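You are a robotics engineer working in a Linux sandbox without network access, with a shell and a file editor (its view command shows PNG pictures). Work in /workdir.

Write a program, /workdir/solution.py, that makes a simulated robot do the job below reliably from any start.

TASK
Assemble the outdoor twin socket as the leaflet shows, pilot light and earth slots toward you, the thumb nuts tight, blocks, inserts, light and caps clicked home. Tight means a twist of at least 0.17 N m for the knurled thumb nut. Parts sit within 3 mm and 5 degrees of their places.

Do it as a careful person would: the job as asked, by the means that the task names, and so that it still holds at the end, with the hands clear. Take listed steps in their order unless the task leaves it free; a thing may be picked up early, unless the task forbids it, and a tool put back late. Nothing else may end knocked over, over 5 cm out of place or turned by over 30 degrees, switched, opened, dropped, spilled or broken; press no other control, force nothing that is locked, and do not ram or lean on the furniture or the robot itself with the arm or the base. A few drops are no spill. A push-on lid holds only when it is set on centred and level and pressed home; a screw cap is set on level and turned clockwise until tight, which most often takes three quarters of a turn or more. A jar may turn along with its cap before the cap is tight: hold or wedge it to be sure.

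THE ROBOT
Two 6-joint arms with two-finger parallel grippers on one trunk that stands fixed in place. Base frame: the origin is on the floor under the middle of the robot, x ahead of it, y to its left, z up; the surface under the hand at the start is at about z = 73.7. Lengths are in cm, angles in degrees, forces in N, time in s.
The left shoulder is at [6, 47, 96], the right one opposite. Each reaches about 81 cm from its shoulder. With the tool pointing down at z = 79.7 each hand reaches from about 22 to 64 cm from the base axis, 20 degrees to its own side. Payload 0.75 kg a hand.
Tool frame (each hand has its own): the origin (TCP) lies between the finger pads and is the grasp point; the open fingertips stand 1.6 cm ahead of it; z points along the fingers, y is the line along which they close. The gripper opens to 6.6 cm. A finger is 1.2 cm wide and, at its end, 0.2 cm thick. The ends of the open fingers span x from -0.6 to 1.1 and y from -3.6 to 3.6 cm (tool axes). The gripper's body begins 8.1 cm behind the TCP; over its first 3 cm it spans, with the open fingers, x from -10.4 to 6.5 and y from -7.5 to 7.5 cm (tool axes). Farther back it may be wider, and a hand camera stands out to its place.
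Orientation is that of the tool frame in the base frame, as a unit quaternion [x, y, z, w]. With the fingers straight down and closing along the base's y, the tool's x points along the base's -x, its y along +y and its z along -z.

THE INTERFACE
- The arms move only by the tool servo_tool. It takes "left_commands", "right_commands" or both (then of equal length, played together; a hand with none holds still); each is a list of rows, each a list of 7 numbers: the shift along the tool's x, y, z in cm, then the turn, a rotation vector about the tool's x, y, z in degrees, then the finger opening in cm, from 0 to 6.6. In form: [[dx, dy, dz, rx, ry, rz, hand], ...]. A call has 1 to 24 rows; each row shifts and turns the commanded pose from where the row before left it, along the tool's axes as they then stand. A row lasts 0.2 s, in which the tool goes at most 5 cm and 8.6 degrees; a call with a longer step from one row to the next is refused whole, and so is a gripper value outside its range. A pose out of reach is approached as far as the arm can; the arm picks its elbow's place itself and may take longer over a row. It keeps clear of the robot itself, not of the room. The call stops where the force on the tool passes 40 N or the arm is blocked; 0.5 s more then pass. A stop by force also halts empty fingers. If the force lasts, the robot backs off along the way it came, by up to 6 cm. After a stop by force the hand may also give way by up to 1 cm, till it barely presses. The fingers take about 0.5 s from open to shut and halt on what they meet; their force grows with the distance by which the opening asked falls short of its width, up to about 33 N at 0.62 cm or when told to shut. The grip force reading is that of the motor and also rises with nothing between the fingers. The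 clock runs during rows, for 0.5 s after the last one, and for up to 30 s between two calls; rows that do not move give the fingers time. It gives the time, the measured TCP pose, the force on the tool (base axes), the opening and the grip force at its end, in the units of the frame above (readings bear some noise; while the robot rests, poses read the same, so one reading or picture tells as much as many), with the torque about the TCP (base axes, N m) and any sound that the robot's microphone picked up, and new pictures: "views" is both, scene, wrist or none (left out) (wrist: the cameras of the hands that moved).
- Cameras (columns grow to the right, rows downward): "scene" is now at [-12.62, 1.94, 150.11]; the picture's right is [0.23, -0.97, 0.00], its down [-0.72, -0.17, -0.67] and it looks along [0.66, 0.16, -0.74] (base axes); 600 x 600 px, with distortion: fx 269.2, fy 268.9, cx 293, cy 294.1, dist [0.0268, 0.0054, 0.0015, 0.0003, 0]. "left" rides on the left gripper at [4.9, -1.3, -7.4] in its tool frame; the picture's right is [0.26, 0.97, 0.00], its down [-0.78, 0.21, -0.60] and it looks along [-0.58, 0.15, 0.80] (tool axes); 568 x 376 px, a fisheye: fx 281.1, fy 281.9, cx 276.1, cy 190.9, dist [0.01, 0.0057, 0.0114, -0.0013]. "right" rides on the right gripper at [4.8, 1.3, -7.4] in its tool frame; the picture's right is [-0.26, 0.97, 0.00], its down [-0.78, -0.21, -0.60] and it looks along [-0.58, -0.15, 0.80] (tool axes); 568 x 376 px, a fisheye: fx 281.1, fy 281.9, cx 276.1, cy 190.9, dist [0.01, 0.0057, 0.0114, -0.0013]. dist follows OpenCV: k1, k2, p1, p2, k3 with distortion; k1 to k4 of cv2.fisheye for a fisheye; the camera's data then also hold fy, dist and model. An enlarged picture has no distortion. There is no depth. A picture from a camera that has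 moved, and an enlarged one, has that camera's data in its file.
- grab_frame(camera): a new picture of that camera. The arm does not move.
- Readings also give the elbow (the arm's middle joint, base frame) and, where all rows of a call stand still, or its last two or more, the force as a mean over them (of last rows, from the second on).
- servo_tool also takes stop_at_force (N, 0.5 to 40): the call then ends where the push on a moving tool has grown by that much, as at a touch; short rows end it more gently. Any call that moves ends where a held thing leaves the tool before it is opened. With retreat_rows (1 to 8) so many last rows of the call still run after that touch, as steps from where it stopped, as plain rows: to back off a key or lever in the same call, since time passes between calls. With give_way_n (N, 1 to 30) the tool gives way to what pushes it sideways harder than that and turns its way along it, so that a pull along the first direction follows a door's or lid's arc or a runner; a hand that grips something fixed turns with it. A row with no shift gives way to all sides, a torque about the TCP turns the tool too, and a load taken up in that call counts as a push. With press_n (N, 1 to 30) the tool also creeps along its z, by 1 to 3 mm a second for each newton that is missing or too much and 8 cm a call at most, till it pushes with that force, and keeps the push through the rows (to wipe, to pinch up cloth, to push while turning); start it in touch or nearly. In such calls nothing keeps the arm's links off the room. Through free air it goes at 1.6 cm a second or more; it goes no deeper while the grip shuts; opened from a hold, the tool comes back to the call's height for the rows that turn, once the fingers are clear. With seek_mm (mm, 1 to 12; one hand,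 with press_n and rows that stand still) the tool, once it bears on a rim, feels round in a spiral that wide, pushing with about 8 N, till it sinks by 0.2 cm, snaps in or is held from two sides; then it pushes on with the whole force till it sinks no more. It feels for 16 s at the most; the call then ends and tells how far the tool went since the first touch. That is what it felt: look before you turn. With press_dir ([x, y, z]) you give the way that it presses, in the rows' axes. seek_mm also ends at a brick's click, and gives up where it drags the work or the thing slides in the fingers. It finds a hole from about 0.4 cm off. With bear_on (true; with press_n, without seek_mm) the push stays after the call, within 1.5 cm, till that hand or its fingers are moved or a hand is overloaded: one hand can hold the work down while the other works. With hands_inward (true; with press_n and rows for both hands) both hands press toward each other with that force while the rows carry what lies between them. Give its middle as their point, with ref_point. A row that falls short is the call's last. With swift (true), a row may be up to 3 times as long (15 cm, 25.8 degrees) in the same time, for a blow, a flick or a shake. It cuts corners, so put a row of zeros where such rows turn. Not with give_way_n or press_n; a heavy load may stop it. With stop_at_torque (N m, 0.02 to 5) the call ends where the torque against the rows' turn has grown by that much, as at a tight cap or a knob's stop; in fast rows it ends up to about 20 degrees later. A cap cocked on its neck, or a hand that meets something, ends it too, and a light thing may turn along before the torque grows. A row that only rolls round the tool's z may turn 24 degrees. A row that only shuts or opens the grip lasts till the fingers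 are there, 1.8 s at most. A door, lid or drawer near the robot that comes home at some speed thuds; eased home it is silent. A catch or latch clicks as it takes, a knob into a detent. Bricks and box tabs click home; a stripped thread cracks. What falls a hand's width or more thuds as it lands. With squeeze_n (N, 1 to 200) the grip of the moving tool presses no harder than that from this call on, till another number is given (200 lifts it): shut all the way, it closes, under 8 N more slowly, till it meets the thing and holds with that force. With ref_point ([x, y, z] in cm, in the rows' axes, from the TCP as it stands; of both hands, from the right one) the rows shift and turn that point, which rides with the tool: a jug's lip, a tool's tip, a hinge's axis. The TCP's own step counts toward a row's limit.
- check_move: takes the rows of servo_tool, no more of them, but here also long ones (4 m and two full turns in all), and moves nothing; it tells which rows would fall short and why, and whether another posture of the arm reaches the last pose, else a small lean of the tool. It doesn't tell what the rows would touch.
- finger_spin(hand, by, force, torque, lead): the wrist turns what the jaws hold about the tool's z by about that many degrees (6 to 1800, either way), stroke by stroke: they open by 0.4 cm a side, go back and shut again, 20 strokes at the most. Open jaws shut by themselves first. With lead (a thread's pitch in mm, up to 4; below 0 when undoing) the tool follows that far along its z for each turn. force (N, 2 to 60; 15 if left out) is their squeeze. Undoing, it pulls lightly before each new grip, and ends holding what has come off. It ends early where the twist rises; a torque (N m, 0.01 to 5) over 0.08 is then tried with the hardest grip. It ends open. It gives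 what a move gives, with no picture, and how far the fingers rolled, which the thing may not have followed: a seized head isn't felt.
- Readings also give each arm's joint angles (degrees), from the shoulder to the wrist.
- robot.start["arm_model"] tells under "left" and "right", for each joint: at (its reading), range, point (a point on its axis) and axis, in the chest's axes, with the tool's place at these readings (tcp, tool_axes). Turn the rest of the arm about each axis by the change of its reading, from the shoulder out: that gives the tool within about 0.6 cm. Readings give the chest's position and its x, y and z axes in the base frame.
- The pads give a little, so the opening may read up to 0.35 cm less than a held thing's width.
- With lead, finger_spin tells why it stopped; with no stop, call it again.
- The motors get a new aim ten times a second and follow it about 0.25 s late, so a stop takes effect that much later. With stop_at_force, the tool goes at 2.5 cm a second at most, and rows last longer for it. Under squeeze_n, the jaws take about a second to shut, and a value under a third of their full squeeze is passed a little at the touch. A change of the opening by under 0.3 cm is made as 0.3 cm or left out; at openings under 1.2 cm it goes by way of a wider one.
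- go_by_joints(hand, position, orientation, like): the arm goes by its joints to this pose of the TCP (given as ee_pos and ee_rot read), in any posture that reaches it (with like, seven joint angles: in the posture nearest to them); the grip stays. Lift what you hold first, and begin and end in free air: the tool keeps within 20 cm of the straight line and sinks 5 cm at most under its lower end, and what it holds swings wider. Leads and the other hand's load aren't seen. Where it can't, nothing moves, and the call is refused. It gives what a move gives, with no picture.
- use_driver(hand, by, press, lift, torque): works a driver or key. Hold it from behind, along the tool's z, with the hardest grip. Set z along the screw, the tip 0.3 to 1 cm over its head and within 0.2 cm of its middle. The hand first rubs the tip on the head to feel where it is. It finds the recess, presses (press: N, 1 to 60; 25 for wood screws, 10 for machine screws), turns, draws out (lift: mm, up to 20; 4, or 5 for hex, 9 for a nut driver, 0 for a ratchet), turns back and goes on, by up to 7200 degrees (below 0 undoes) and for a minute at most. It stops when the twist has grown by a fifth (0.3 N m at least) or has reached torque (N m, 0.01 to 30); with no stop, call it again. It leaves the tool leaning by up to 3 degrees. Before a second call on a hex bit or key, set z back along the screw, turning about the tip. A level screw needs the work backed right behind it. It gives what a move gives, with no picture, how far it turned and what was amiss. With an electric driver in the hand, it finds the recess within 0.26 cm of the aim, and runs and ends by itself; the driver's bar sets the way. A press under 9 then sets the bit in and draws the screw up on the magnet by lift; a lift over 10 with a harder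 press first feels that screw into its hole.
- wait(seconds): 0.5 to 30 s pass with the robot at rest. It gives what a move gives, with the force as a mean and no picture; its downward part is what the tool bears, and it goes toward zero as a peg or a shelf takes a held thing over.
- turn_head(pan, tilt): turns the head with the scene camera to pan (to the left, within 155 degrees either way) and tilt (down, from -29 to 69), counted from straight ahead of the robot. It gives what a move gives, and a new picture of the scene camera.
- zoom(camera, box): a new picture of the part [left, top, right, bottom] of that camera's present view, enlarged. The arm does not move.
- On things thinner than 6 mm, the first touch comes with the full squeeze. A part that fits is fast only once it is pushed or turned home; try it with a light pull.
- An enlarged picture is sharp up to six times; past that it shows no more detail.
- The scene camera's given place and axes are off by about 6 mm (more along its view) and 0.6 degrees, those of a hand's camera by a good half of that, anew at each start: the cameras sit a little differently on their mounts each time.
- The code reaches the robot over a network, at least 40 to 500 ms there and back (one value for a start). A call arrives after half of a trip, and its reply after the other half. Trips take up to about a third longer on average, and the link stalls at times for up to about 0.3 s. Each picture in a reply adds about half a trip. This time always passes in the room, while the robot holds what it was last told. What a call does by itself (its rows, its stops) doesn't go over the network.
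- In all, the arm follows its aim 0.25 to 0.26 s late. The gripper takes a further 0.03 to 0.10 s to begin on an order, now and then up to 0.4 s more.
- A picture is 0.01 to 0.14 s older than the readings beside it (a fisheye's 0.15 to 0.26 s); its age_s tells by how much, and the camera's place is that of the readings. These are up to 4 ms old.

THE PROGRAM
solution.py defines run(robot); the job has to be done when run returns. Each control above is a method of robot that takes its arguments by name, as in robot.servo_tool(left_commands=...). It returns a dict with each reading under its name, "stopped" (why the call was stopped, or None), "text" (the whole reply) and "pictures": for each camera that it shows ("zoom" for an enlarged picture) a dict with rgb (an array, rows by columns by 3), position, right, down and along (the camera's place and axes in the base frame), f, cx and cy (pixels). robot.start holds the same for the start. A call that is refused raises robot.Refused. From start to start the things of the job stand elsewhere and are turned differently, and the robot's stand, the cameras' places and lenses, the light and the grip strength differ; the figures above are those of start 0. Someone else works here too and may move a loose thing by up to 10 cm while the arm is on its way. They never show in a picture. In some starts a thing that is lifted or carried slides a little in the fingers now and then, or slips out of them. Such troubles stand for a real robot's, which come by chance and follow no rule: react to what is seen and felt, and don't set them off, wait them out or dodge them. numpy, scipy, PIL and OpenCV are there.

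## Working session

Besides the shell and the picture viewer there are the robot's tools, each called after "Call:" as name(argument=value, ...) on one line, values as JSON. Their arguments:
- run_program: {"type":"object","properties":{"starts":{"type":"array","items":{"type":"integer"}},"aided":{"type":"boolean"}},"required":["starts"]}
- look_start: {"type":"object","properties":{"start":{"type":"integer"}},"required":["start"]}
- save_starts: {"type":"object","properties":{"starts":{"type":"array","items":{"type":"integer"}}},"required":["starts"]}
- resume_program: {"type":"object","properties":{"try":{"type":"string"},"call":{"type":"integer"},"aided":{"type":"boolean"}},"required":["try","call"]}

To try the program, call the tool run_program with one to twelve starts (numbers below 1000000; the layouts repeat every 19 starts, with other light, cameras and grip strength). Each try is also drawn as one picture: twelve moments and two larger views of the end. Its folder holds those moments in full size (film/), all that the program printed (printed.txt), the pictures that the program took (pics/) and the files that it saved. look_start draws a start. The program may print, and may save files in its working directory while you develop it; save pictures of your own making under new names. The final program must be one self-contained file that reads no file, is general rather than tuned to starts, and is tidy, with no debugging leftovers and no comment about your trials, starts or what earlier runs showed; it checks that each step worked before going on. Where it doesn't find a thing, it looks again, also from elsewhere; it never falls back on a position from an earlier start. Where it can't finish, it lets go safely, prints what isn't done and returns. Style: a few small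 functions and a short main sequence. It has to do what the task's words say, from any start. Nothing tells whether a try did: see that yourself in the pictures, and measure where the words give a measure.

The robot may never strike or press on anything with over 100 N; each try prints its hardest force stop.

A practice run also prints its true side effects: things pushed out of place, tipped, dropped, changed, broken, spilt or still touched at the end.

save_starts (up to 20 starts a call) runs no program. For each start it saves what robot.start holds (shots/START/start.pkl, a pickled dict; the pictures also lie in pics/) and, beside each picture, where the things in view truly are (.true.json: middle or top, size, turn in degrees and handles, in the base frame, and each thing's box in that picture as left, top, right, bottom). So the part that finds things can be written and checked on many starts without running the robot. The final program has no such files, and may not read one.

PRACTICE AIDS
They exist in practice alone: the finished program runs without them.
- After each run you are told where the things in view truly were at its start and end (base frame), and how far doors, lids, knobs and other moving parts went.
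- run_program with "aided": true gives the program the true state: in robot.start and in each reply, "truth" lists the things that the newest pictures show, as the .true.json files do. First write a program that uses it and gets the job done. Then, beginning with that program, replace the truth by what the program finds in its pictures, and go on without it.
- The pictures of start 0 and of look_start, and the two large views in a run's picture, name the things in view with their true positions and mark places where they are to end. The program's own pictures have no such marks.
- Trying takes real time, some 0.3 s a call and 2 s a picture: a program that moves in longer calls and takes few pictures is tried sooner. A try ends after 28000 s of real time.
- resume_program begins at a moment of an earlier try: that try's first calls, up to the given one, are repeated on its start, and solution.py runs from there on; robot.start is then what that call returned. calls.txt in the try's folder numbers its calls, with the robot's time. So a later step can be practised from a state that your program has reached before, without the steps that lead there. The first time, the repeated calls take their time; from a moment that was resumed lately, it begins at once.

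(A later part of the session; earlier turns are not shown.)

```bash
cd /workdir && wc -l src/*.py dev/*.py && ls runs | tail -20
```

```text
   160 src/a_geom.py
    31 src/b_kin.py
   169 src/c_view.py
   250 src/d_models.py
   125 src/e_find.py
   142 src/f_arm.py
   181 src/g_plan.py
   233 src/h_bench.py
   150 src/i_act.py
    71 src/j_nut.py
   158 src/k_main.py
    20 dev/e1.py
    99 dev/e10.py
    22 dev/e11.py
    27 dev/e12.py
    31 dev/e13.py
    32 dev/e2.py
    10 dev/e3.py
    33 dev/e4.py
    69 dev/e5.py
    18 dev/e6.py
    42 dev/e7.py
    29 dev/e8.py
    33 dev/e9.py
     4 dev/ed.py
     3 dev/env.py
    82 dev/fitparts.py
    69 dev/hooks.py
    77 dev/lib0.py
    17 dev/mont.py
    27 dev/t_plan.py
    27 dev/t_survey.py
   118 dev/tools.py
  2559 total
012_start3
012_start6
013_start3
014_start3
015_start1
015_start12
015_start6
016_start1
016_start12
016_start3
016_start6
017_start6
019_start6
020_start6
021_start19
021_start40
021_start42
021_start46
021_start51
021_start54
```

```bash
cd /workdir && cat src/a_geom.py src/b_kin.py src/c_view.py
```

```text
import collections
import contextlib
import functools
import itertools
import os

os.environ.setdefault('OPENBLAS_NUM_THREADS', '1')

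import cv2
import numpy as np
from scipy.spatial import ConvexHull
from scipy.spatial.transform import Rotation

cv2.setNumThreads(1)
norm, inv = np.linalg.norm, np.linalg.inv
X, Y, Z = np.eye(3)
SIGNS = (1, -1)


# ---------------------------------------------------------------- poses (4 x 4, cm)

def shift(*p):
    pose = np.eye(4)
    pose[:3, 3] = np.ravel(p)
    return pose


def twist(v):
    """Pose(s) from a shift in cm and a rotation vector in degrees."""
    rows = np.array(v, float).reshape(-1, 6)
    pose = np.zeros((len(rows), 4, 4))
    pose[:, :3, :3] = Rotation.from_rotvec(rows[:, 3:], degrees=True).as_matrix()
    pose[:, :3, 3], pose[:, 3, 3] = rows[:, :3], 1
    return pose.reshape(np.shape(v)[:-1] + (4, 4))


def untwist(pose):
    return np.concatenate([pose[..., :3, 3], Rotation.from_matrix(pose[..., :3, :3]).as_rotvec(degrees=True)], -1)


def turn(axis, degrees):
    return twist(np.multiply.outer(degrees, np.r_[0, 0, 0, axis]))


def carry(pose, points):
    return np.asarray(points) @ np.swapaxes(pose[..., :3, :3], -1, -2) + pose[..., None, :3, 3]


def unit(v):
    return v / (norm(v, axis=-1, keepdims=True) + 1e-12)


def angle(a, b):
    return np.degrees(np.arccos(np.clip(np.sum(unit(a) * unit(b), -1), -1, 1)))


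def adjoint(pose):
    """Maps a small twist of the frame `pose` to the same motion of its parent frame."""
    rot = pose[:3, :3]
    return np.block([[rot, np.radians(np.cross(pose[:3, 3], rot.T).T)], [0 * rot, rot]])


def doubt(sigmas, pose=np.eye(4)):
    """Covariance of a twist that has these deviations in the frame `pose`."""
    root = adjoint(pose) * sigmas
    return root @ root.T


def ring(radius, z=0., centre=(0, 0), n=24):
    a = (np.arange(n) + .5) * 2 * np.pi / n
    return np.c_[centre[0] + radius * np.cos(a), centre[1] + radius * np.sin(a), np.full(n, z)]


def rect(half_x, half_y, z=0., centre=(0, 0)):
    return np.array([[centre[0] + a * half_x, centre[1] + b * half_y, z] for a, b in ((1, 1), (-1, 1), (-1, -1), (1, -1))])


# ---------------------------------------------------------------- shapes

class Shape:
    """Convex solids and the edges that a camera can see on them.

    An edge sample is a point, a tangent and a radius; with a radius it stands for a cylinder's outline."""

    def __init__(self, step):
        self.step, self.solids, self.corners = step, [], []
        self.edges = np.zeros((0, 7))

    def line(self, a, b, radius=0.):
        a, b = np.array(a, float), np.array(b, float)
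        n = int(norm(b - a) / self.step + .987)
        points = a + np.outer((np.arange(n) + .5) / n, b - a)
        self.edges = np.r_[self.edges, np.c_[points, np.tile([*unit(b - a), radius], (n, 1))]]

    def loop(self, points):
        for a, b in zip(points, np.roll(points, 1, 0)):
            self.line(a, b)

    def circle(self, radius, z, centre=(0, 0), pose=np.eye(4)):
        points = ring(radius, z, centre, max(8, int(6.283 * radius / self.step)))
        along = unit(np.cross(Z, points - [*centre, z])) @ pose[:3, :3].T
        self.edges = np.r_[self.edges, np.c_[carry(pose, points), along, np.zeros(len(points))]]

    def hull(self, *points):
        points = np.vstack(points)
        self.corners.append(points)
        self.solids.append(np.unique(ConvexHull(points).equations.round(5) + 0., axis=0))

    def brick(self, xs, ys, zs, edges=True):
        corners = np.array(list(itertools.product(xs, ys, zs)), float)
        self.hull(corners)
        for a, b in itertools.combinations(corners, 2):
            if edges and np.count_nonzero(a - b) == 1:
                self.line(a, b)

    def drum(self, radius, low, high, centre=(0, 0), rims=(0, 1)):
        self.hull(ring(radius, low, centre), ring(radius, high, centre))
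        for rim in rims:
            self.circle(radius, (low, high)[rim], centre)
        for sign in SIGNS:
            self.line([*centre, low], [*centre, high], sign * radius)

    def add(self, other, pose=np.eye(4)):
        for corners in other.corners:
            self.hull(carry(pose, corners))
        points, along, radius = np.split(other.edges, (3, 6), axis=1)
        self.edges = np.r_[self.edges, np.c_[carry(pose, points), along @ pose[:3, :3].T, radius]]
        return self

    def distance(self, points):
        """How far the points lie outside the shape at least; below zero inside it."""
        return np.min([(points @ planes[:, :3].T + planes[:, 3]).max(-1) for planes in self.solids], 0)

    def fuse(self):
        """Drops the edges where solids meet flush."""
        along = self.edges[:, None, 3:6]
        across = unit(np.cross(along, np.where(abs(along[..., 2:]) > .9, X, Z)))
        around = ring(.04, n=8)
        probes = self.edges[:, None, :3] + across * around[:, :1] + np.cross(along, across) * around[:, 1:2]
        self.edges = self.edges[((self.distance(probes) < 0).sum(1) % 4 > 0) | (self.edges[:, 6] != 0)]

    def outline(self, eye):
        """Edge points and tangents for an eye at this place."""
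        points, along, radius = self.edges[:, :3], self.edges[:, 3:6], self.edges[:, 6:]
        side = np.cross(along, eye - points)
        lean = np.clip(abs(radius) / (norm(side, axis=1, keepdims=True) + 1e-9), 0, 1)
        side = unit(side)
        return points + radius * np.sqrt(1 - lean ** 2) * side + abs(radius) * lean * np.cross(side, along), along

    def hides(self, eye, points, grow=-.012):
        """Which of the points this shape covers, seen from the eye."""
        hidden = np.zeros(len(points), bool)
        for planes in self.solids:
            here, there = (planes[:, :3] @ p.T + planes[:, 3:] - grow for p in (points, eye[None]))
            near = ~hidden & ~((here > 0) & (there > 0)).any(0)
            if near.any():
                rate = there - here[:, near] + 1e-12
                cut = -here[:, near] / rate
                hidden[near] = np.where(rate < 0, cut, 0).max(0).clip(0) < np.where(rate > 0, cut, 1).min(0).clip(None, 1)
        return hidden


# ---------------------------------------------------------------- the arms' geometry

SHOULDER = {'left': np.array([6., 47, 96]), 'right': np.array([6., -47, 96])}
UPPER_ARM, FOREARM, HAND, ELBOW_SET = 30.585, 30., 19.97, 11.227
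JOINT_AXES = (Z, Y, Y, X, Y, X)
LINKS = (np.eye(4), turn(Y, ELBOW_SET) @ shift(UPPER_ARM * Z) @ turn(Y, -90 - ELBOW_SET), shift(FOREARM * X),
         np.eye(4), np.eye(4), shift(HAND * X) @ turn(Y, 90))


def forward(side, joints):
    """Tool pose at these joint angles, and the tool's twist for a degree of each joint."""
    pose, screws = shift(SHOULDER[side]), []
    for value, axis, link in zip(joints, JOINT_AXES, LINKS):
        screws.append(adjoint(pose)[:, 3:] @ axis)
        pose = pose @ turn(axis, value) @ link
    return pose, adjoint(inv(pose)) @ np.array(screws).T


def joints_for(side, pose):
    """Joint angles (elbow up and never straight, wrist not flipped) for one tool pose or many."""
    wrist = pose[..., :3, 3] - HAND * pose[..., :3, 2] - SHOULDER[side]
    reach = norm(wrist, axis=-1)
    bend = np.arccos(np.clip((reach ** 2 - UPPER_ARM ** 2 - FOREARM ** 2) / (2 * UPPER_ARM * FOREARM), -1, .94))
    lean = np.arccos(wrist[..., 2] / reach) - np.arctan2(FOREARM * np.sin(bend), UPPER_ARM + FOREARM * np.cos(bend))
    waist, lean, bend = np.degrees([np.arctan2(wrist[..., 1], wrist[..., 0]), lean, bend])
    m = turn(Y, 90 - lean - bend) @ turn(Z, -waist) @ pose @ turn(Y, -90)
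    hand = np.degrees([np.arctan2(m[..., 1, 0], -m[..., 2, 0]), np.arccos(m[..., 0, 0].clip(-1, 1)),
                       np.arctan2(m[..., 0, 1], m[..., 0, 2])])
    return np.stack([waist, lean - ELBOW_SET, bend + ELBOW_SET, *hand], -1)


# ---------------------------------------------------------------- seeing

Fit = collections.namedtuple('Fit', 'pose info match score count')
NUDGE = 1e-3
NUDGES = twist(NUDGE * np.eye(6))
RNG = np.random.default_rng(0)


def direction_bins(normals):
    return np.round(np.arctan2(normals[..., 1], normals[..., 0]) * 8 / np.pi).astype(int) % 8


class View:
    """An enlarged (pinhole) picture with its camera's pose, and the fitting of shapes to it."""

    def __init__(self, picture, pose, covers=()):
        self.rgb, self.pose, self.covers = picture['rgb'], pose, list(covers)
        self.f, self.centre = picture['f'], np.array([picture['cx'], picture['cy']]) - .5
        self.size = np.array(self.rgb.shape[1::-1])
        self.tone = cv2.GaussianBlur(self.rgb.astype(np.float32), (0, 0), .9)
        self.maps, self.explained = {}, np.zeros(self.rgb.shape[:2], np.uint8)

    def pixels(self, points):
        """Where points that are given in the camera's frame show."""
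        return points[..., :2] / np.maximum(points[..., 2:], .1) * self.f + self.centre

    def project(self, points):
        return self.pixels(carry(inv(self.pose), points))

    def from_above(self, point, radius, scale):
        """What the camera would show round this point if it faced down, at so many pixels to the cm."""
        pose, half = shift(self.pose[:3, 3]) @ DOWN, int(radius * scale)
        x, y, z = scale * carry(inv(pose), [point])[0]
        lens = lambda f, cx, cy: np.array([[f, 0, cx], [0, f, cy], [0, 0, 1]])
        warp = lens(z, half - x, half - y) @ (inv(pose) @ self.pose)[:3, :3] @ inv(lens(self.f, *self.centre))
        rgb = cv2.GaussianBlur(self.rgb, (0, 0), .3 * self.f / norm([x, y, z]))
        rgb = cv2.warpPerspective(rgb, warp, (2 * half, 2 * half), borderMode=cv2.BORDER_REPLICATE)
        return View(dict(rgb=rgb, f=z, cx=half - x + .5, cy=half - y + .5), pose)

    def likeness(self, colour):
        """Which pixels have this colour."""
        if colour not in self.maps:
            hue, saturation, value = cv2.split(cv2.cvtColor(self.tone, cv2.COLOR_RGB2HSV))
            least = colour[2] * np.where(value > 235, .35, 1)
            self.maps[colour] = ((abs((hue - colour[0] + 180) % 360 - 180) < colour[1] + 2 / (saturation + .001))
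                                 & (saturation >= least) & (saturation <= colour[3]) & (value > 25))
        return self.maps[colour]

    def explain(self, shape, pose):
        """Marks a thing as known: it covers what is behind it, and its edges are no sign of anything else."""
        points, along, _ = self.visible(shape, pose)
        strokes = np.stack([self.project(carry(pose, points + a * shape.step / 2 * along)) for a in SIGNS], 1)
        cv2.polylines(self.explained, list(strokes.round().astype(np.int32)), False, 1, 4)
        self.covers.append((shape, pose, -.1))

    def on_plane(self, pixels, height):
        pixels = np.atleast_2d(pixels)
        rays = np.c_[(pixels - self.centre) / self.f, np.ones(len(pixels))] @ self.pose[:3, :3].T
        return self.pose[:3, 3] + rays * (height - self.pose[2, 3]) / rays[:, 2:]

    def shows(self, points):
        """Which points are in the picture and not covered by something else."""
        pixels = self.project(points)
        shown = ((pixels > 4) & (pixels < self.size - 5)).all(1)
        shown[shown] = self.explained[tuple(pixels[shown, ::-1].round().astype(int).T)] == 0
        for shape, pose, grow in self.covers:
            back = inv(pose)
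            shown[shown] = ~shape.hides((back @ self.pose)[:3, 3], carry(back, points[shown]), grow)
        return shown

    def visible(self, shape, pose):
        eye = (inv(pose) @ self.pose)[:3, 3]
        points, along = shape.outline(eye)
        keep = norm(np.cross(along, unit(points - eye)), axis=1) > .25
        keep[keep] = ~shape.hides(eye, points[keep])
        keep[keep] = self.shows(carry(pose, points[keep]))
        return points[keep], along[keep], keep

    def trace(self, pose, points, along):
        """Pixels and normals of edge samples, and how far each moves along its normal with a twist of the shape."""
        seen = inv(self.pose) @ pose
        pixels = self.pixels(carry(seen, points))
        normals = unit(self.pixels(carry(seen, points + .01 * along)) - pixels) @ [[0, 1], [-1, 0]]
        moved = self.pixels(carry(seen @ NUDGES, points)) - pixels
        return pixels, normals, (moved * normals).sum(-1).T / NUDGE

    def edge_map(self, blur):
        """For eight directions, how much of an edge lies near each pixel."""
        if 0 not in self.maps:
            gx, gy = (cv2.Sobel(np.sqrt(self.tone + 12), cv2.CV_32F, *order, scale=2.25) for order in ((1, 0), (0, 1)))
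            cos, sin = (cv2.GaussianBlur(m.sum(2), (0, 0), 1) for m in (gx * gx - gy * gy, 2 * gx * gy))
            power = np.hypot(cos, sin) + 1e-6
            gain = 1 / (power + 3.) * (.6 + .4 * power / (power + 150.))
            self.maps[0] = [(gain * (2 * (cos * np.cos(a) + sin * np.sin(a)) - power)).clip(0).astype(np.float32)
                            for a in np.arange(8) * np.pi / 4]
        if blur not in self.maps:
            reach = np.ones((2 * int(blur / 2) + 1,) * 2, np.uint8)
            self.maps[blur] = np.array([cv2.convertScaleAbs(cv2.GaussianBlur(cv2.dilate(m, reach), (0, 0), blur / 2), alpha=255)
                                        for m in self.maps[0]])
        return self.maps[blur]

    def support(self, pixels, normals, blur):
        """Mean edge strength (0 to 1) under these samples."""
        spots = np.clip(pixels + .5, 0, self.size - 1).astype(int)
        return self.edge_map(blur)[direction_bins(normals), spots[..., 1], spots[..., 0]].mean(-1) / 255

    def search(self, shape, guess, cov, tries=1500):
        """Draws poses round the guess and narrows down on those whose edges lie on the picture's."""
        points, along, _ = self.visible(shape, guess)
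        if len(points) < 12:
            return []
        pick = np.linspace(0, len(points) - 1, min(len(points), 160)).astype(int)
        points = points[pick]
        _, normals, slope = self.trace(guess, points, along[pick])
        root = np.linalg.cholesky(cov)
        _, gain, axes = np.linalg.svd(slope @ root / np.sqrt(len(points)), full_matrices=False)
        root = root @ axes.T
        draws, width = np.zeros((1, 6)), 1.2
        for blur in (12, 12, 6, 6, 3, 3):
            fresh = draws[RNG.integers(len(draws), size=tries)] + width * RNG.normal(size=(tries, 6))
            draws = np.r_[draws, fresh]
            poses = guess @ twist(draws @ root.T)
            score = self.support(self.pixels(carry(inv(self.pose) @ poses, points)), normals, blur)
            best = np.argsort(.002 * (draws ** 2).sum(1) - score)[:tries // 60]
            draws, poses, width = draws[best], poses[best], np.minimum(.35 * blur / (gain + 1e-9), .6)
        return [poses[0], poses[np.argmax(norm((draws - draws[0]) * gain, axis=1))]]

    def offsets(self, pixels, normals, reach):
        """Distance from each sample to the likeliest edge along its normal, and that edge's contrast."""
        steps = np.arange(-2 * reach - 3, 2 * reach + 4) / 2
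        spots = pixels[:, None] + normals[:, None] * steps[:, None]
        aside = 1.5 * normals[:, None] @ [[0, 1], [-1, 0]]
        left, mid, right = (cv2.remap(self.tone, (spots + k * aside).astype(np.float32), None, cv2.INTER_CUBIC,
                                      borderMode=cv2.BORDER_REPLICATE) for k in (-1, 0, 1))
        profile = (left + mid + right) / 3
        rise = norm(profile[:, 2:] - profile[:, :-2], axis=2)
        before, peak, after = rise[:, :-2], rise[:, 1:-1], rise[:, 2:]
        contrast = (peak - norm(right - left, axis=2)[:, 2:-2] / 2).clip(0) * (peak >= before) * (peak >= after)
        contrast *= 9 / np.sqrt(profile[:, 2:-2].mean(2).clip(0) + 12)
        best = np.arange(len(pixels)), np.argmax(contrast / (contrast + 8) * np.exp(-(steps[2:-2] / reach) ** 2), 1)
        fine = .25 * (after[best] - before[best]) / np.maximum(2 * peak[best] - before[best] - after[best], 1e-6)
        return steps[2:-2][best[1]] + fine.clip(-.5, .5), contrast[best]

    def refine(self, shape, pose, guess, cov):
        """Least squares on the edges, held to the guess by its covariance."""
        prior = inv(cov)
        for k, reach in enumerate((6, 5, 4, 3, 3, 2, 2)):
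            if k in (0, 3):
                points, along, _ = self.visible(shape, pose)
            if len(points) < 12:
                return Fit(guess, 0 * prior, 0., 0., 0)
            pixels, normals, slope = self.trace(pose, points, along)
            miss, contrast = self.offsets(pixels, normals, reach)
            clear, step = contrast ** 2 / (contrast ** 2 + 2.), np.zeros(6)
            for scale in (reach, reach / 2, reach / 4):
                weight = clear ** 3 / (1 + ((miss - slope @ step) / scale) ** 2) ** 2
                info = slope.T @ (slope * weight[:, None]) / (.3 + .01 * weight.sum())
                pull = slope.T @ (weight * miss) / (.3 + .01 * weight.sum())
                step = np.linalg.solve(info + prior, pull + prior @ untwist(inv(pose) @ guess))
            pose = pose @ twist(step)
        match = np.mean(clear * np.exp(-((miss - slope @ step) / 1.5) ** 2))
        away = untwist(inv(pose) @ guess)
        return Fit(pose, info, match, match - .002 * away @ prior @ away, len(points))

    def locate(self, shape, guess, cov, tries=1500):
        starts = [guess] + self.search(shape, guess, cov, tries)
        return max((self.refine(shape, start, guess, cov) for start in starts), key=lambda fit: fit.score)
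```

```bash
cd /workdir && cat src/d_models.py src/e_find.py
```

```text
# ---------------------------------------------------------------- the kit, in the frame of the box

BOX_TOP, STUD_TOP, FLOOR, RAILS, TABLE = 5.8, 7.53, .41, 1.2, -1.
PLATE, BOSS_TOP, FLANGE, COLLAR, DECK = .6, 1.9, 2.46, 1.14, 6.85
STUDS = [(a * 4.1, b * 7.6) for a, b in ((-1, 1), (1, -1), (1, 1), (-1, -1))]
SEATS = {'blue': 0., 'red': 4.4, 'green': -4.4}
BOSSES, LIGHT_HOLE, STAND = [(0, -3), (0, 3)], (-3.6, 0), (-6, -29)
MAT = np.array([(-19.3, -35.8), (13.2, 35.8)])
TIP = np.array([.32, 0, 1.6])
DOWN, HEADINGS = turn(Y, 180), turn(Z, np.arange(0, 360, 15))


def box_shape():
    s = Shape(.45)
    s.brick((-5, 5), (-8.5, 8.5), (0, FLOOR))
    for a in SIGNS:
        s.brick((a * 5, a * 4.69), (-8.5, 8.5), (FLOOR, BOX_TOP))
        s.brick((-1.24, 1.24), (a * 8.5, a * 8.19), (FLOOR, 3.))
        for b in SIGNS:
            s.brick((a * 1.24, a * 4.69), (b * 8.5, b * 8.19), (FLOOR, BOX_TOP))
            s.brick((a * 3.19, a * 4.69), (b * 6.69, b * 8.19), (FLOOR, BOX_TOP))
    s.fuse()
    s.edges = s.edges[s.edges[:, 2] > np.where(abs(s.edges[:, 0]) < 1.3, 2.9, BOX_TOP - .01)]
    for stud in STUDS:
        s.drum(.235, BOX_TOP, STUD_TOP, stud)
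    for y in SEATS.values():
        s.loop(rect(1.155, 1.66, 1.12, (0, y)))
        s.loop(rect(.745, 1.24, FLOOR + .02, (0, y)))
        s.circle(.79, FLOOR + .02, (2.295, y))
        for a in SIGNS:
            s.brick((a * 1.155, a * .95), (y - 1.66, y + 1.66), (FLOOR, 1.12), False)
            s.brick((-1.155, 1.155), (y + a * 1.66, y + a * 1.45), (FLOOR, 1.12), False)
    return s


def jig_shape():
    """The mat with the box's stops, the rails and the light's stand."""
    s = Shape(.7)
    s.brick(*MAT.T, (TABLE, 0), False)
    s.loop(rect(*np.ptp(MAT, axis=0) / 2, 0, MAT.mean(0)))
    s.brick(STAND[0] + 1.5 * np.array(SIGNS), STAND[1] + 1.5 * np.array(SIGNS), (0, 1.2))
    for a in SIGNS:
        s.brick((-16.45, 11.5), (24 + a * 5.3, 24 + a * 6.3), (0, 1.12))
        s.brick((-2.5, 2.5), (a * 8.6, a * 9.8), (0, 1.13))
        for b in SIGNS:
            s.brick((a * 5.08, a * 6.3), (b * 5.4, b * 8.2), (0, 1.13))
    return s


def back_shape():
    """The corner behind the rails, which the hands keep out of."""
    s = Shape(1)
    s.brick((15.5, 45), (13, 60), (TABLE, 10), False)
    return s


def body_shape():
    """The plate that carries the arms, in the base frame, with the margin that the robot keeps from it."""
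    s = Shape(1)
    s.brick((-10, 18.2), (-62, 62), (80, 84.7), False)
    return s


def leaflet_shape():
    s = Shape(1)
    s.hull(rect(8, 22.3, 0, (7.4, 0)), rect(.5, 22.3, 26.5, (15, 0)))
    return s


def block_shape():
    s = Shape(.15)
    s.brick((-.8, .8), (-1.3, 1.3), (.1, 2.37))
    s.hull(rect(.7, 1.2), rect(.8, 1.3, .1))
    s.loop(rect(.8, 1.3, 2.04))
    for y in (-.835, 0, .835):
        s.circle(.35, 2.4, (0, y))
        for a, radius in itertools.product(SIGNS, (.177, .254)):
            s.circle(radius, 0, pose=shift(a * .8, y, 1.3) @ turn(Y, 90))
    return s


def grommet_shape():
    s = Shape(.15)
    for a in SIGNS:
        s.brick((a * .185, a * .55), (-1.6, 1.6), (0, 3.08))
    s.brick((-.185, .185), (-1.2, 1.2), (.3, 3.08))
    s.fuse()
    return s


def gasket_shape():
    s = Shape(.35)
    for a in SIGNS:
        s.brick((a * 5, a * 4.3), (-6.7, 6.7), (0, .4))
        s.brick((-3.2, 3.2), (a * 8.5, a * 7.8), (0, .4))
        for b in SIGNS:
            s.brick((a * 5, a * 3.2), (b * 8.5, b * 6.7), (0, .4))
    s.fuse()
    for stud in STUDS:
        s.circle(.293, .4, stud)
    return s


def panel_shape():
    s = Shape(.3)
    s.brick((-5, 5), (-8.5, 8.5), (0, PLATE))
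    for stud in STUDS:
        s.circle(.3, PLATE, stud)
    for boss in BOSSES:
        s.drum(2.43, PLATE, BOSS_TOP, boss)
        s.loop(rect(1.39, 1.7, BOSS_TOP, boss))
    for radius in (1.045, .81):
        s.circle(radius, PLATE + .02, LIGHT_HOLE)
    return s


def nut_shape():
    s = Shape(.13)
    s.drum(1.06, .4, 1.28)
    s.drum(.6, 0, .4)
    s.circle(.28, 1.3)
    s.circle(.28, 0)
    return s


def insert_shape():
    s = Shape(.2)
    s.drum(2.3, FLANGE, 3.38)
    s.brick((-1.4, 1.4), (-1.6, 1.6), (.16, FLANGE))
    s.hull(rect(1.24, 1.44), rect(1.4, 1.6, .16))
    s.step = .1
    s.loop(rect(.375, .105, 3.38, (-.57, 0)))
    for a in SIGNS:
        s.loop(carry(shift(.57, a * .7, 3.38) @ turn(Z, -30 * a), rect(.385, .105)))
        for y in (-.86, 0, .86):
            s.circle(.22, 0, pose=shift(a * 1.4, y, .82) @ turn(Y, 90))
    return s


def light_shape():
    s = Shape(.1)
    s.drum(.495, .12, COLLAR)
    s.drum(.8, COLLAR, 1.6)
    s.drum(.735, 1.6, 2.2)
    s.hull(ring(.395), ring(.495, .12))
    s.hull(ring(.735, 2.2), ring(.54, 2.45), ring(.1, 2.58))
    return s


def cap_shape():
    s = Shape(.3)
    s.drum(2.83, 0, 2.45)
    s.hull(ring(2.83, 2.45), ring(2.745, 2.55))
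    for radius, z in ((2.745, 2.55), (2.83, 1.53), (2.83, 2.19)):
        s.circle(radius, z)
    return s


def finger_section(opening, depth):
    """Corners of both fingers, this far behind their ends."""
    xs, ys = (.82 + .198 * depth, -.175 - .356 * depth), (.098 * depth, .17 + .443 * min(depth, 5.8))
    return np.array([[(xs[i], a * (opening / 2 + ys[k]), TIP[2] - depth) for i, k in ((0, 0), (1, 0), (1, 1), (0, 1))]
                     for a in SIGNS])


@functools.cache
def fingers_shape(opening):
    s = Shape(.15)
    for a, end, middle, root in zip(SIGNS, *(finger_section(opening, depth) for depth in (0, 4.9, 7.5))):
        s.hull(end, middle)
        s.hull(middle, root)
        s.brick((-2.6, 3.), (a * (opening / 2 + .55), a * (opening / 2 + 2.75)), (-5.8, -4.5), False)
        s.loop(end)
        for k in range(3):
            s.line(end[k - 1], middle[k - 1])
    return s


@functools.cache
def hand_points(side, opening):
    """Points on the fingers, and on the hand's rail, camera, bracket and wrist."""
    sections = np.concatenate([finger_section(opening, depth) for depth in (0, .5, 1, 1.6, 2.3, 3, 3.8, 4.6, 5.4, 6.2, 7)])
    fingers = np.concatenate([sections, (sections[:, :2] + sections[:, :1:-1]) / 2, sections[:, 2:].mean(1, keepdims=True)], 1)
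    bulges = [(2.65, a * (opening / 2 + y), -5.3) for a in SIGNS for y in (.6, 2.7)]
    camera = turn(Z, -15 if side == 'left' else 15) @ shift(5.05, 0, -7.4) @ turn(Y, -37)
    body = [*((a * (2.8 - .14 * abs(y)), y, -7.7) for a in (-1, 0, 1) for y in np.linspace(-7.5, 7.5, 11)),
            *carry(camera, [*rect(.75, .75, -.3), *rect(.75, .75, -1.8)]),
            *((x, y, z) for x, z in ((-6.3, -11.5), (-8.1, -10.6), (-9.9, -9.8), (-11, -12.3)) for y in (-2.3, -.8, .8, 2.3)),
            *ring(3.4, -13, n=8), *ring(3.6, -17, n=8), *ring(4.5, -22, n=8)]
    return np.r_[fingers.reshape(-1, 3), bulges], np.array(body)


class Kind:
    """A sort of part: how it looks, how it can lie and where it can be pinched.

    A pinch is a frame whose y is the closing line, with the part's width along it."""

    def __init__(self, name, shape, colour, rests, pinches, folds, swing=180, painted_above=-1, stands=True):
        self.name, self.shape, self.colour = name, shape, colour
        self.twins = turn(Z, np.arange(folds) * 360 / folds)
        self.points = np.r_[np.vstack(shape.corners), shape.edges[::3, :3]]
        self.painted = self.points[self.points[:, 2] > painted_above]
        self.middle = (self.points.min(0) + self.points.max(0)) / 2
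        self.radius, self.height = norm(self.points - self.middle, axis=1).max(), self.points[:, 2].max()
        self.attitudes = np.concatenate([turn(Z, np.arange(0, 360 / (1 if tilt % 180 else folds), 15)) @ turn(axis, tilt)
                                         for axis, tilt in [(Y, 0)] + rests])
        lying = [turn(*rest) @ twin for rest in rests[:1] for twin in self.twins[::max(folds // 4, 1)]]
        self.stops = np.concatenate([HEADINGS[::2] @ way for way in [np.eye(4)] * stands + lying])
        tilts = np.arange(-swing, swing + 1, 6 if len(pinches) > 9 else 3)
        tips = twist([[*(.25 * np.sin(np.radians(tilt)) ** 4 * Z - TIP), 0, 0, 0] for tilt in tilts])
        swings = (turn(Y, tilts)[:, None] @ turn(Z, [0, 180]) @ DOWN @ tips[:, None]).reshape(-1, 4, 4)
        self.grasps = np.concatenate([frame @ swings for frame, _ in pinches])
        self.widths = np.repeat([width for _, width in pinches], len(swings))


def across(z, *widths, centre=(0, 0)):
    """Pinches at height z, evenly spread round the part's axis."""
    return [(shift(*centre, z) @ turn(Z, 180 * k / len(widths)), width) for k, width in enumerate(widths)]


BOX, JIG, LEAFLET, BACK, BODY = box_shape(), jig_shape(), leaflet_shape(), back_shape(), body_shape()
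BOX_ON_JIG = Shape(JIG.step).add(BOX).add(JIG)
ANY_FACE = [(Y, 90), (X, 90), (Y, 180)]
# A colour is a hue, its tolerance, the least and the greatest saturation, and the share of the part that has it.
BLOCKS = {name: Kind(f'{name} block', block_shape(), (hue, 17, .35, 1, .65), ANY_FACE, across(1.35, 2.6, 1.6), 2)
          for name, hue in (('red', 350), ('blue', 203), ('green', 158))}
GROMMET = Kind('grommet', grommet_shape(), (0, 360, 0, .3, .7), ANY_FACE, across(2., 3.2, 1.1), 2)
GASKET = Kind('gasket', gasket_shape(), (15, 15, .4, 1, .001), [],
              [(shift(x, y, -.1) @ turn(Z, 90 * (abs(x) > 4)), .7) for a in SIGNS for x, y in ((a * 4.65, 0), (0, a * 8.15))], 2, 42)
PANEL = Kind('panel', panel_shape(), (236, 14, .4, 1, .4), [],
             across(1., 2.7) + [pinch for boss in BOSSES for pinch in across(1.1, *[4.9] * 8, centre=boss)[2:6]], 1, 27)
NUT = Kind('nut', nut_shape(), (43, 17, .35, 1, .6), [(Y, 90), (Y, 180)], across(.65, *[2.2] * 12), 24)
INSERT = Kind('insert', insert_shape(), (50, 40, 0, .45, .6), [(Y, 68), (Y, -68), (X, 73), (X, -73), (Y, 180)],
              across(2.72, *[4.6] * 12), 1)
LIGHT = Kind('light', light_shape(), (0, 16, .45, 1, .5), [(Y, 90)], across(1.65, *[1.55] * 12), 24,
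             painted_above=1.59, stands=False)
CAP = Kind('cap', cap_shape(), (0, 360, 0, .3, .7), [(Y, 90), (Y, 180)], across(1.3, *[5.7] * 12), 24)

# A step puts a part at its goal; the part first meets its seat when it is `entry` above that.
Step = collections.namedtuple('Step', 'kind goal entry clicks')
STEPS = [*(Step(BLOCKS[colour], shift(0, y, FLOOR), .71, True) for colour, y in SEATS.items()),
         *(Step(GROMMET, shift(0, a * 8.345, 2.75) @ turn(Z, 90), 3.05, False) for a in SIGNS),
         Step(GASKET, shift(0, 0, BOX_TOP), STUD_TOP - BOX_TOP, False),
         Step(PANEL, shift(0, 0, DECK - PLATE), STUD_TOP - DECK + PLATE, False),
         *(Step(NUT, shift(*stud, DECK), STUD_TOP - DECK, False) for stud in STUDS),
         *(Step(INSERT, shift(*boss, DECK - PLATE + BOSS_TOP - FLANGE), FLANGE, True) for boss in BOSSES),
         Step(LIGHT, shift(*LIGHT_HOLE, DECK - COLLAR), COLLAR, True),
         *(Step(CAP, shift(*boss, DECK + .06), 2.15, True) for boss in BOSSES)]


# ---------------------------------------------------------------- finding loose parts

RESTING, PROPPED = (.3, .3, .12, .5, .5, 6), (.3, .3, .3, 10, 10, 6)


def ground(point):
    if (abs(point[:2]) < (5, 8.5)).all():
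        return FLOOR
    return 0. if ((point[:2] > MAT[0] - .2) & (point[:2] < MAT[1] + .2)).all() else TABLE


def middle_of(kind, pose):
    return carry(pose, [kind.middle])[..., 0, :]


def foot_of(kind, pose):
    """The place under the middle of a part, level with its lowest point."""
    return np.r_[middle_of(kind, pose)[:2], carry(pose, kind.points)[:, 2].min()]


def laid(kind, attitude, place):
    """Pose(s) of a part in this attitude with its middle over a place and its lowest point level with it."""
    pose = attitude.copy()
    pose[..., :3, 3] += place - middle_of(kind, pose)
    pose[..., 2, 3] += place[2] - carry(pose, kind.points)[..., 2].min(-1)
    return pose


def leeway(kind, pose, sigmas):
    """Covariance for a part that may be off by these deviations about its middle, along the axes of the jig."""
    return doubt(sigmas, inv(pose) @ shift(middle_of(kind, pose)))


def colour_probes(view, kind, pose):
    """Pixels that should have the part's colour (weights above zero) and pixels that should not."""
    rim = view.project(carry(pose, kind.painted))
    rim = rim[np.argmax(rim @ ring(1, n=12)[:, :2].T, 0)]
    rim = np.r_[rim, (rim + np.roll(rim, 1, 0)) / 2][::2]
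    pixels = np.concatenate([rim.mean(0) + share * (rim - rim.mean(0)) for share in (.45, .8, 1.4)])
    return pixels, np.repeat([.5, .5, -1. * (kind.colour[2] > 0)], len(rim)) / len(rim) / kind.colour[4]


def weigh(view, kind, fit):
    """The fit, scored by how much of the picture speaks for it."""
    pixels, weights = colour_probes(view, kind, fit.pose)
    columns, rows = np.clip(pixels, 0, view.size - 1).astype(int).T
    shown = view.shows(view.on_plane(pixels, middle_of(kind, fit.pose)[2]))
    tinted = np.clip(np.where(shown, view.likeness(kind.colour)[rows, columns], .5 * (weights > 0)) @ weights, 0, 1)
    score = (fit.score * tinted - .2) * np.sqrt(fit.count / len(kind.shape.edges))
    return fit._replace(score=score - .02 * (fit.pose[2, 2] < -.7))


def seat_fit(view, kind, guess):
    """Fits a loose part near the guess, lying flat unless the picture shows it propped up."""
    flat, ray = guess, view.pose[:3, 3] - middle_of(kind, guess)
    for _ in range(2):
        foot = foot_of(kind, flat)
        flat = shift(ray * (ground(foot) - foot[2]) / ray[2] * (foot[2] < .7)) @ flat
    resting, propped = (weigh(view, kind, view.locate(kind.shape, flat, leeway(kind, flat, sigmas), 300))
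                        for sigmas in (RESTING, PROPPED))
    return propped._replace(score=propped.score - .05) if propped.score - .05 > resting.score else resting


def rough_matches(view, kind, place, radius):
    """Slides the outline of each way that the part can lie over the picture; gives the best scores and poses."""
    scale = max(22 / kind.radius, 5)
    centre, n = place + kind.middle[2] * Z, int(radius * scale)
    top = view.from_above(centre, radius + 2 * kind.radius, scale)
    tint = top.likeness(kind.colour)
    if tint.sum() < 100:
        return []
    grid = (np.indices((48, 48))[::-1].reshape(2, -1).T + .5) * top.size / 48
    shown = cv2.resize(view.shows(top.on_plane(grid, centre[2] + .5)).reshape(48, 48).astype(np.float32), top.size)
    shown = cv2.erode(shown, np.ones((3, 3)))
    edges, found = (top.edge_map(3) / np.float32(255) - .25) * shown, []
    window = lambda image, u, v: image[v - n:v + n:2, u - n:u + n:2]
    whole = lambda pixels: np.clip(pixels + .5, n, top.size - n).astype(int)
    for pose in laid(kind, kind.attitudes, place):
        points, along, _ = top.visible(kind.shape, pose)
        pick = np.linspace(0, len(points) - 1, 60).astype(int)
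        pixels, normals, _ = top.trace(pose, points[pick], along[pick])
        score = np.mean([window(edges[k], *at) for k, at in zip(direction_bins(normals), whole(pixels))], 0)
        probes, weights = colour_probes(top, kind, pose)
        tinted = np.tensordot(weights, [window(tint, *at) for at in whole(probes)], 1)
        score *= np.sqrt(len(points) / len(kind.shape.edges)) * tinted.clip(0, 1)
        for _ in range(3):
            v, u = np.unravel_index(score.argmax(), score.shape)
            found.append((score[v, u], shift((n - 2 * u) / scale, (2 * v - n) / scale, 0) @ pose))
            score[max(v - 8, 0):v + 9, max(u - 8, 0):u + 9] = 0
    return found


def same_place(kind, a, b):
    return norm(middle_of(kind, a) - middle_of(kind, b)) < kind.radius


def same_attitude(kind, a, b, within):
    return norm(untwist(inv(a) @ b @ kind.twins)[:, 3:], axis=1).min() < within


def spot(kind, sights, places, ways):
    """Fits at the likeliest places within these (view, place, radius), in several ways at each; the best first."""
    rough = [(score, pose, view) for view, place, radius in sights for score, pose in rough_matches(view, kind, place, radius)]
    groups = []
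    for score, pose, view in sorted(rough, key=lambda match: -match[0]):
        group = next((g for g in groups if same_place(kind, pose, g[0][1])), None)
        if group is None and len(groups) < places and score > .05:
            groups.append([(view, pose)])
        elif group and len(group) < ways and not any(same_attitude(kind, pose, other, 25) for _, other in group):
            group.append((view, pose))
    return sorted((seat_fit(view, kind, pose) for group in groups for view, pose in group), key=lambda fit: -fit.score)


def find_leaflet(view):
    """Pose of the leaflet: its foot and sides are a step from dark to bright."""
    poses = twist([(x, y, TABLE, 0, 0, yaw) for x in np.arange(14, 30, .4) for y in range(-22, 4) for yaw in range(-14, 15)])
    bright, step = view.tone.mean(2), 0
    for a in SIGNS:
        foot = [(.15 * a, y, .4 * a) for y in range(-20, 21, 2)]
        sides = [(.58 * z, b * (21 - .7 * a), z) for b in SIGNS for z in range(1, 7)]
        u, v = np.moveaxis(np.clip(view.project(carry(poses, foot + sides)), 0, view.size - 1).astype(int), -1, 0)
        step = step + a * bright[v, u] * (1 if a > 0 else 1.15)
    return poses[step.clip(-10, 30).sum(1).argmax()]
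```

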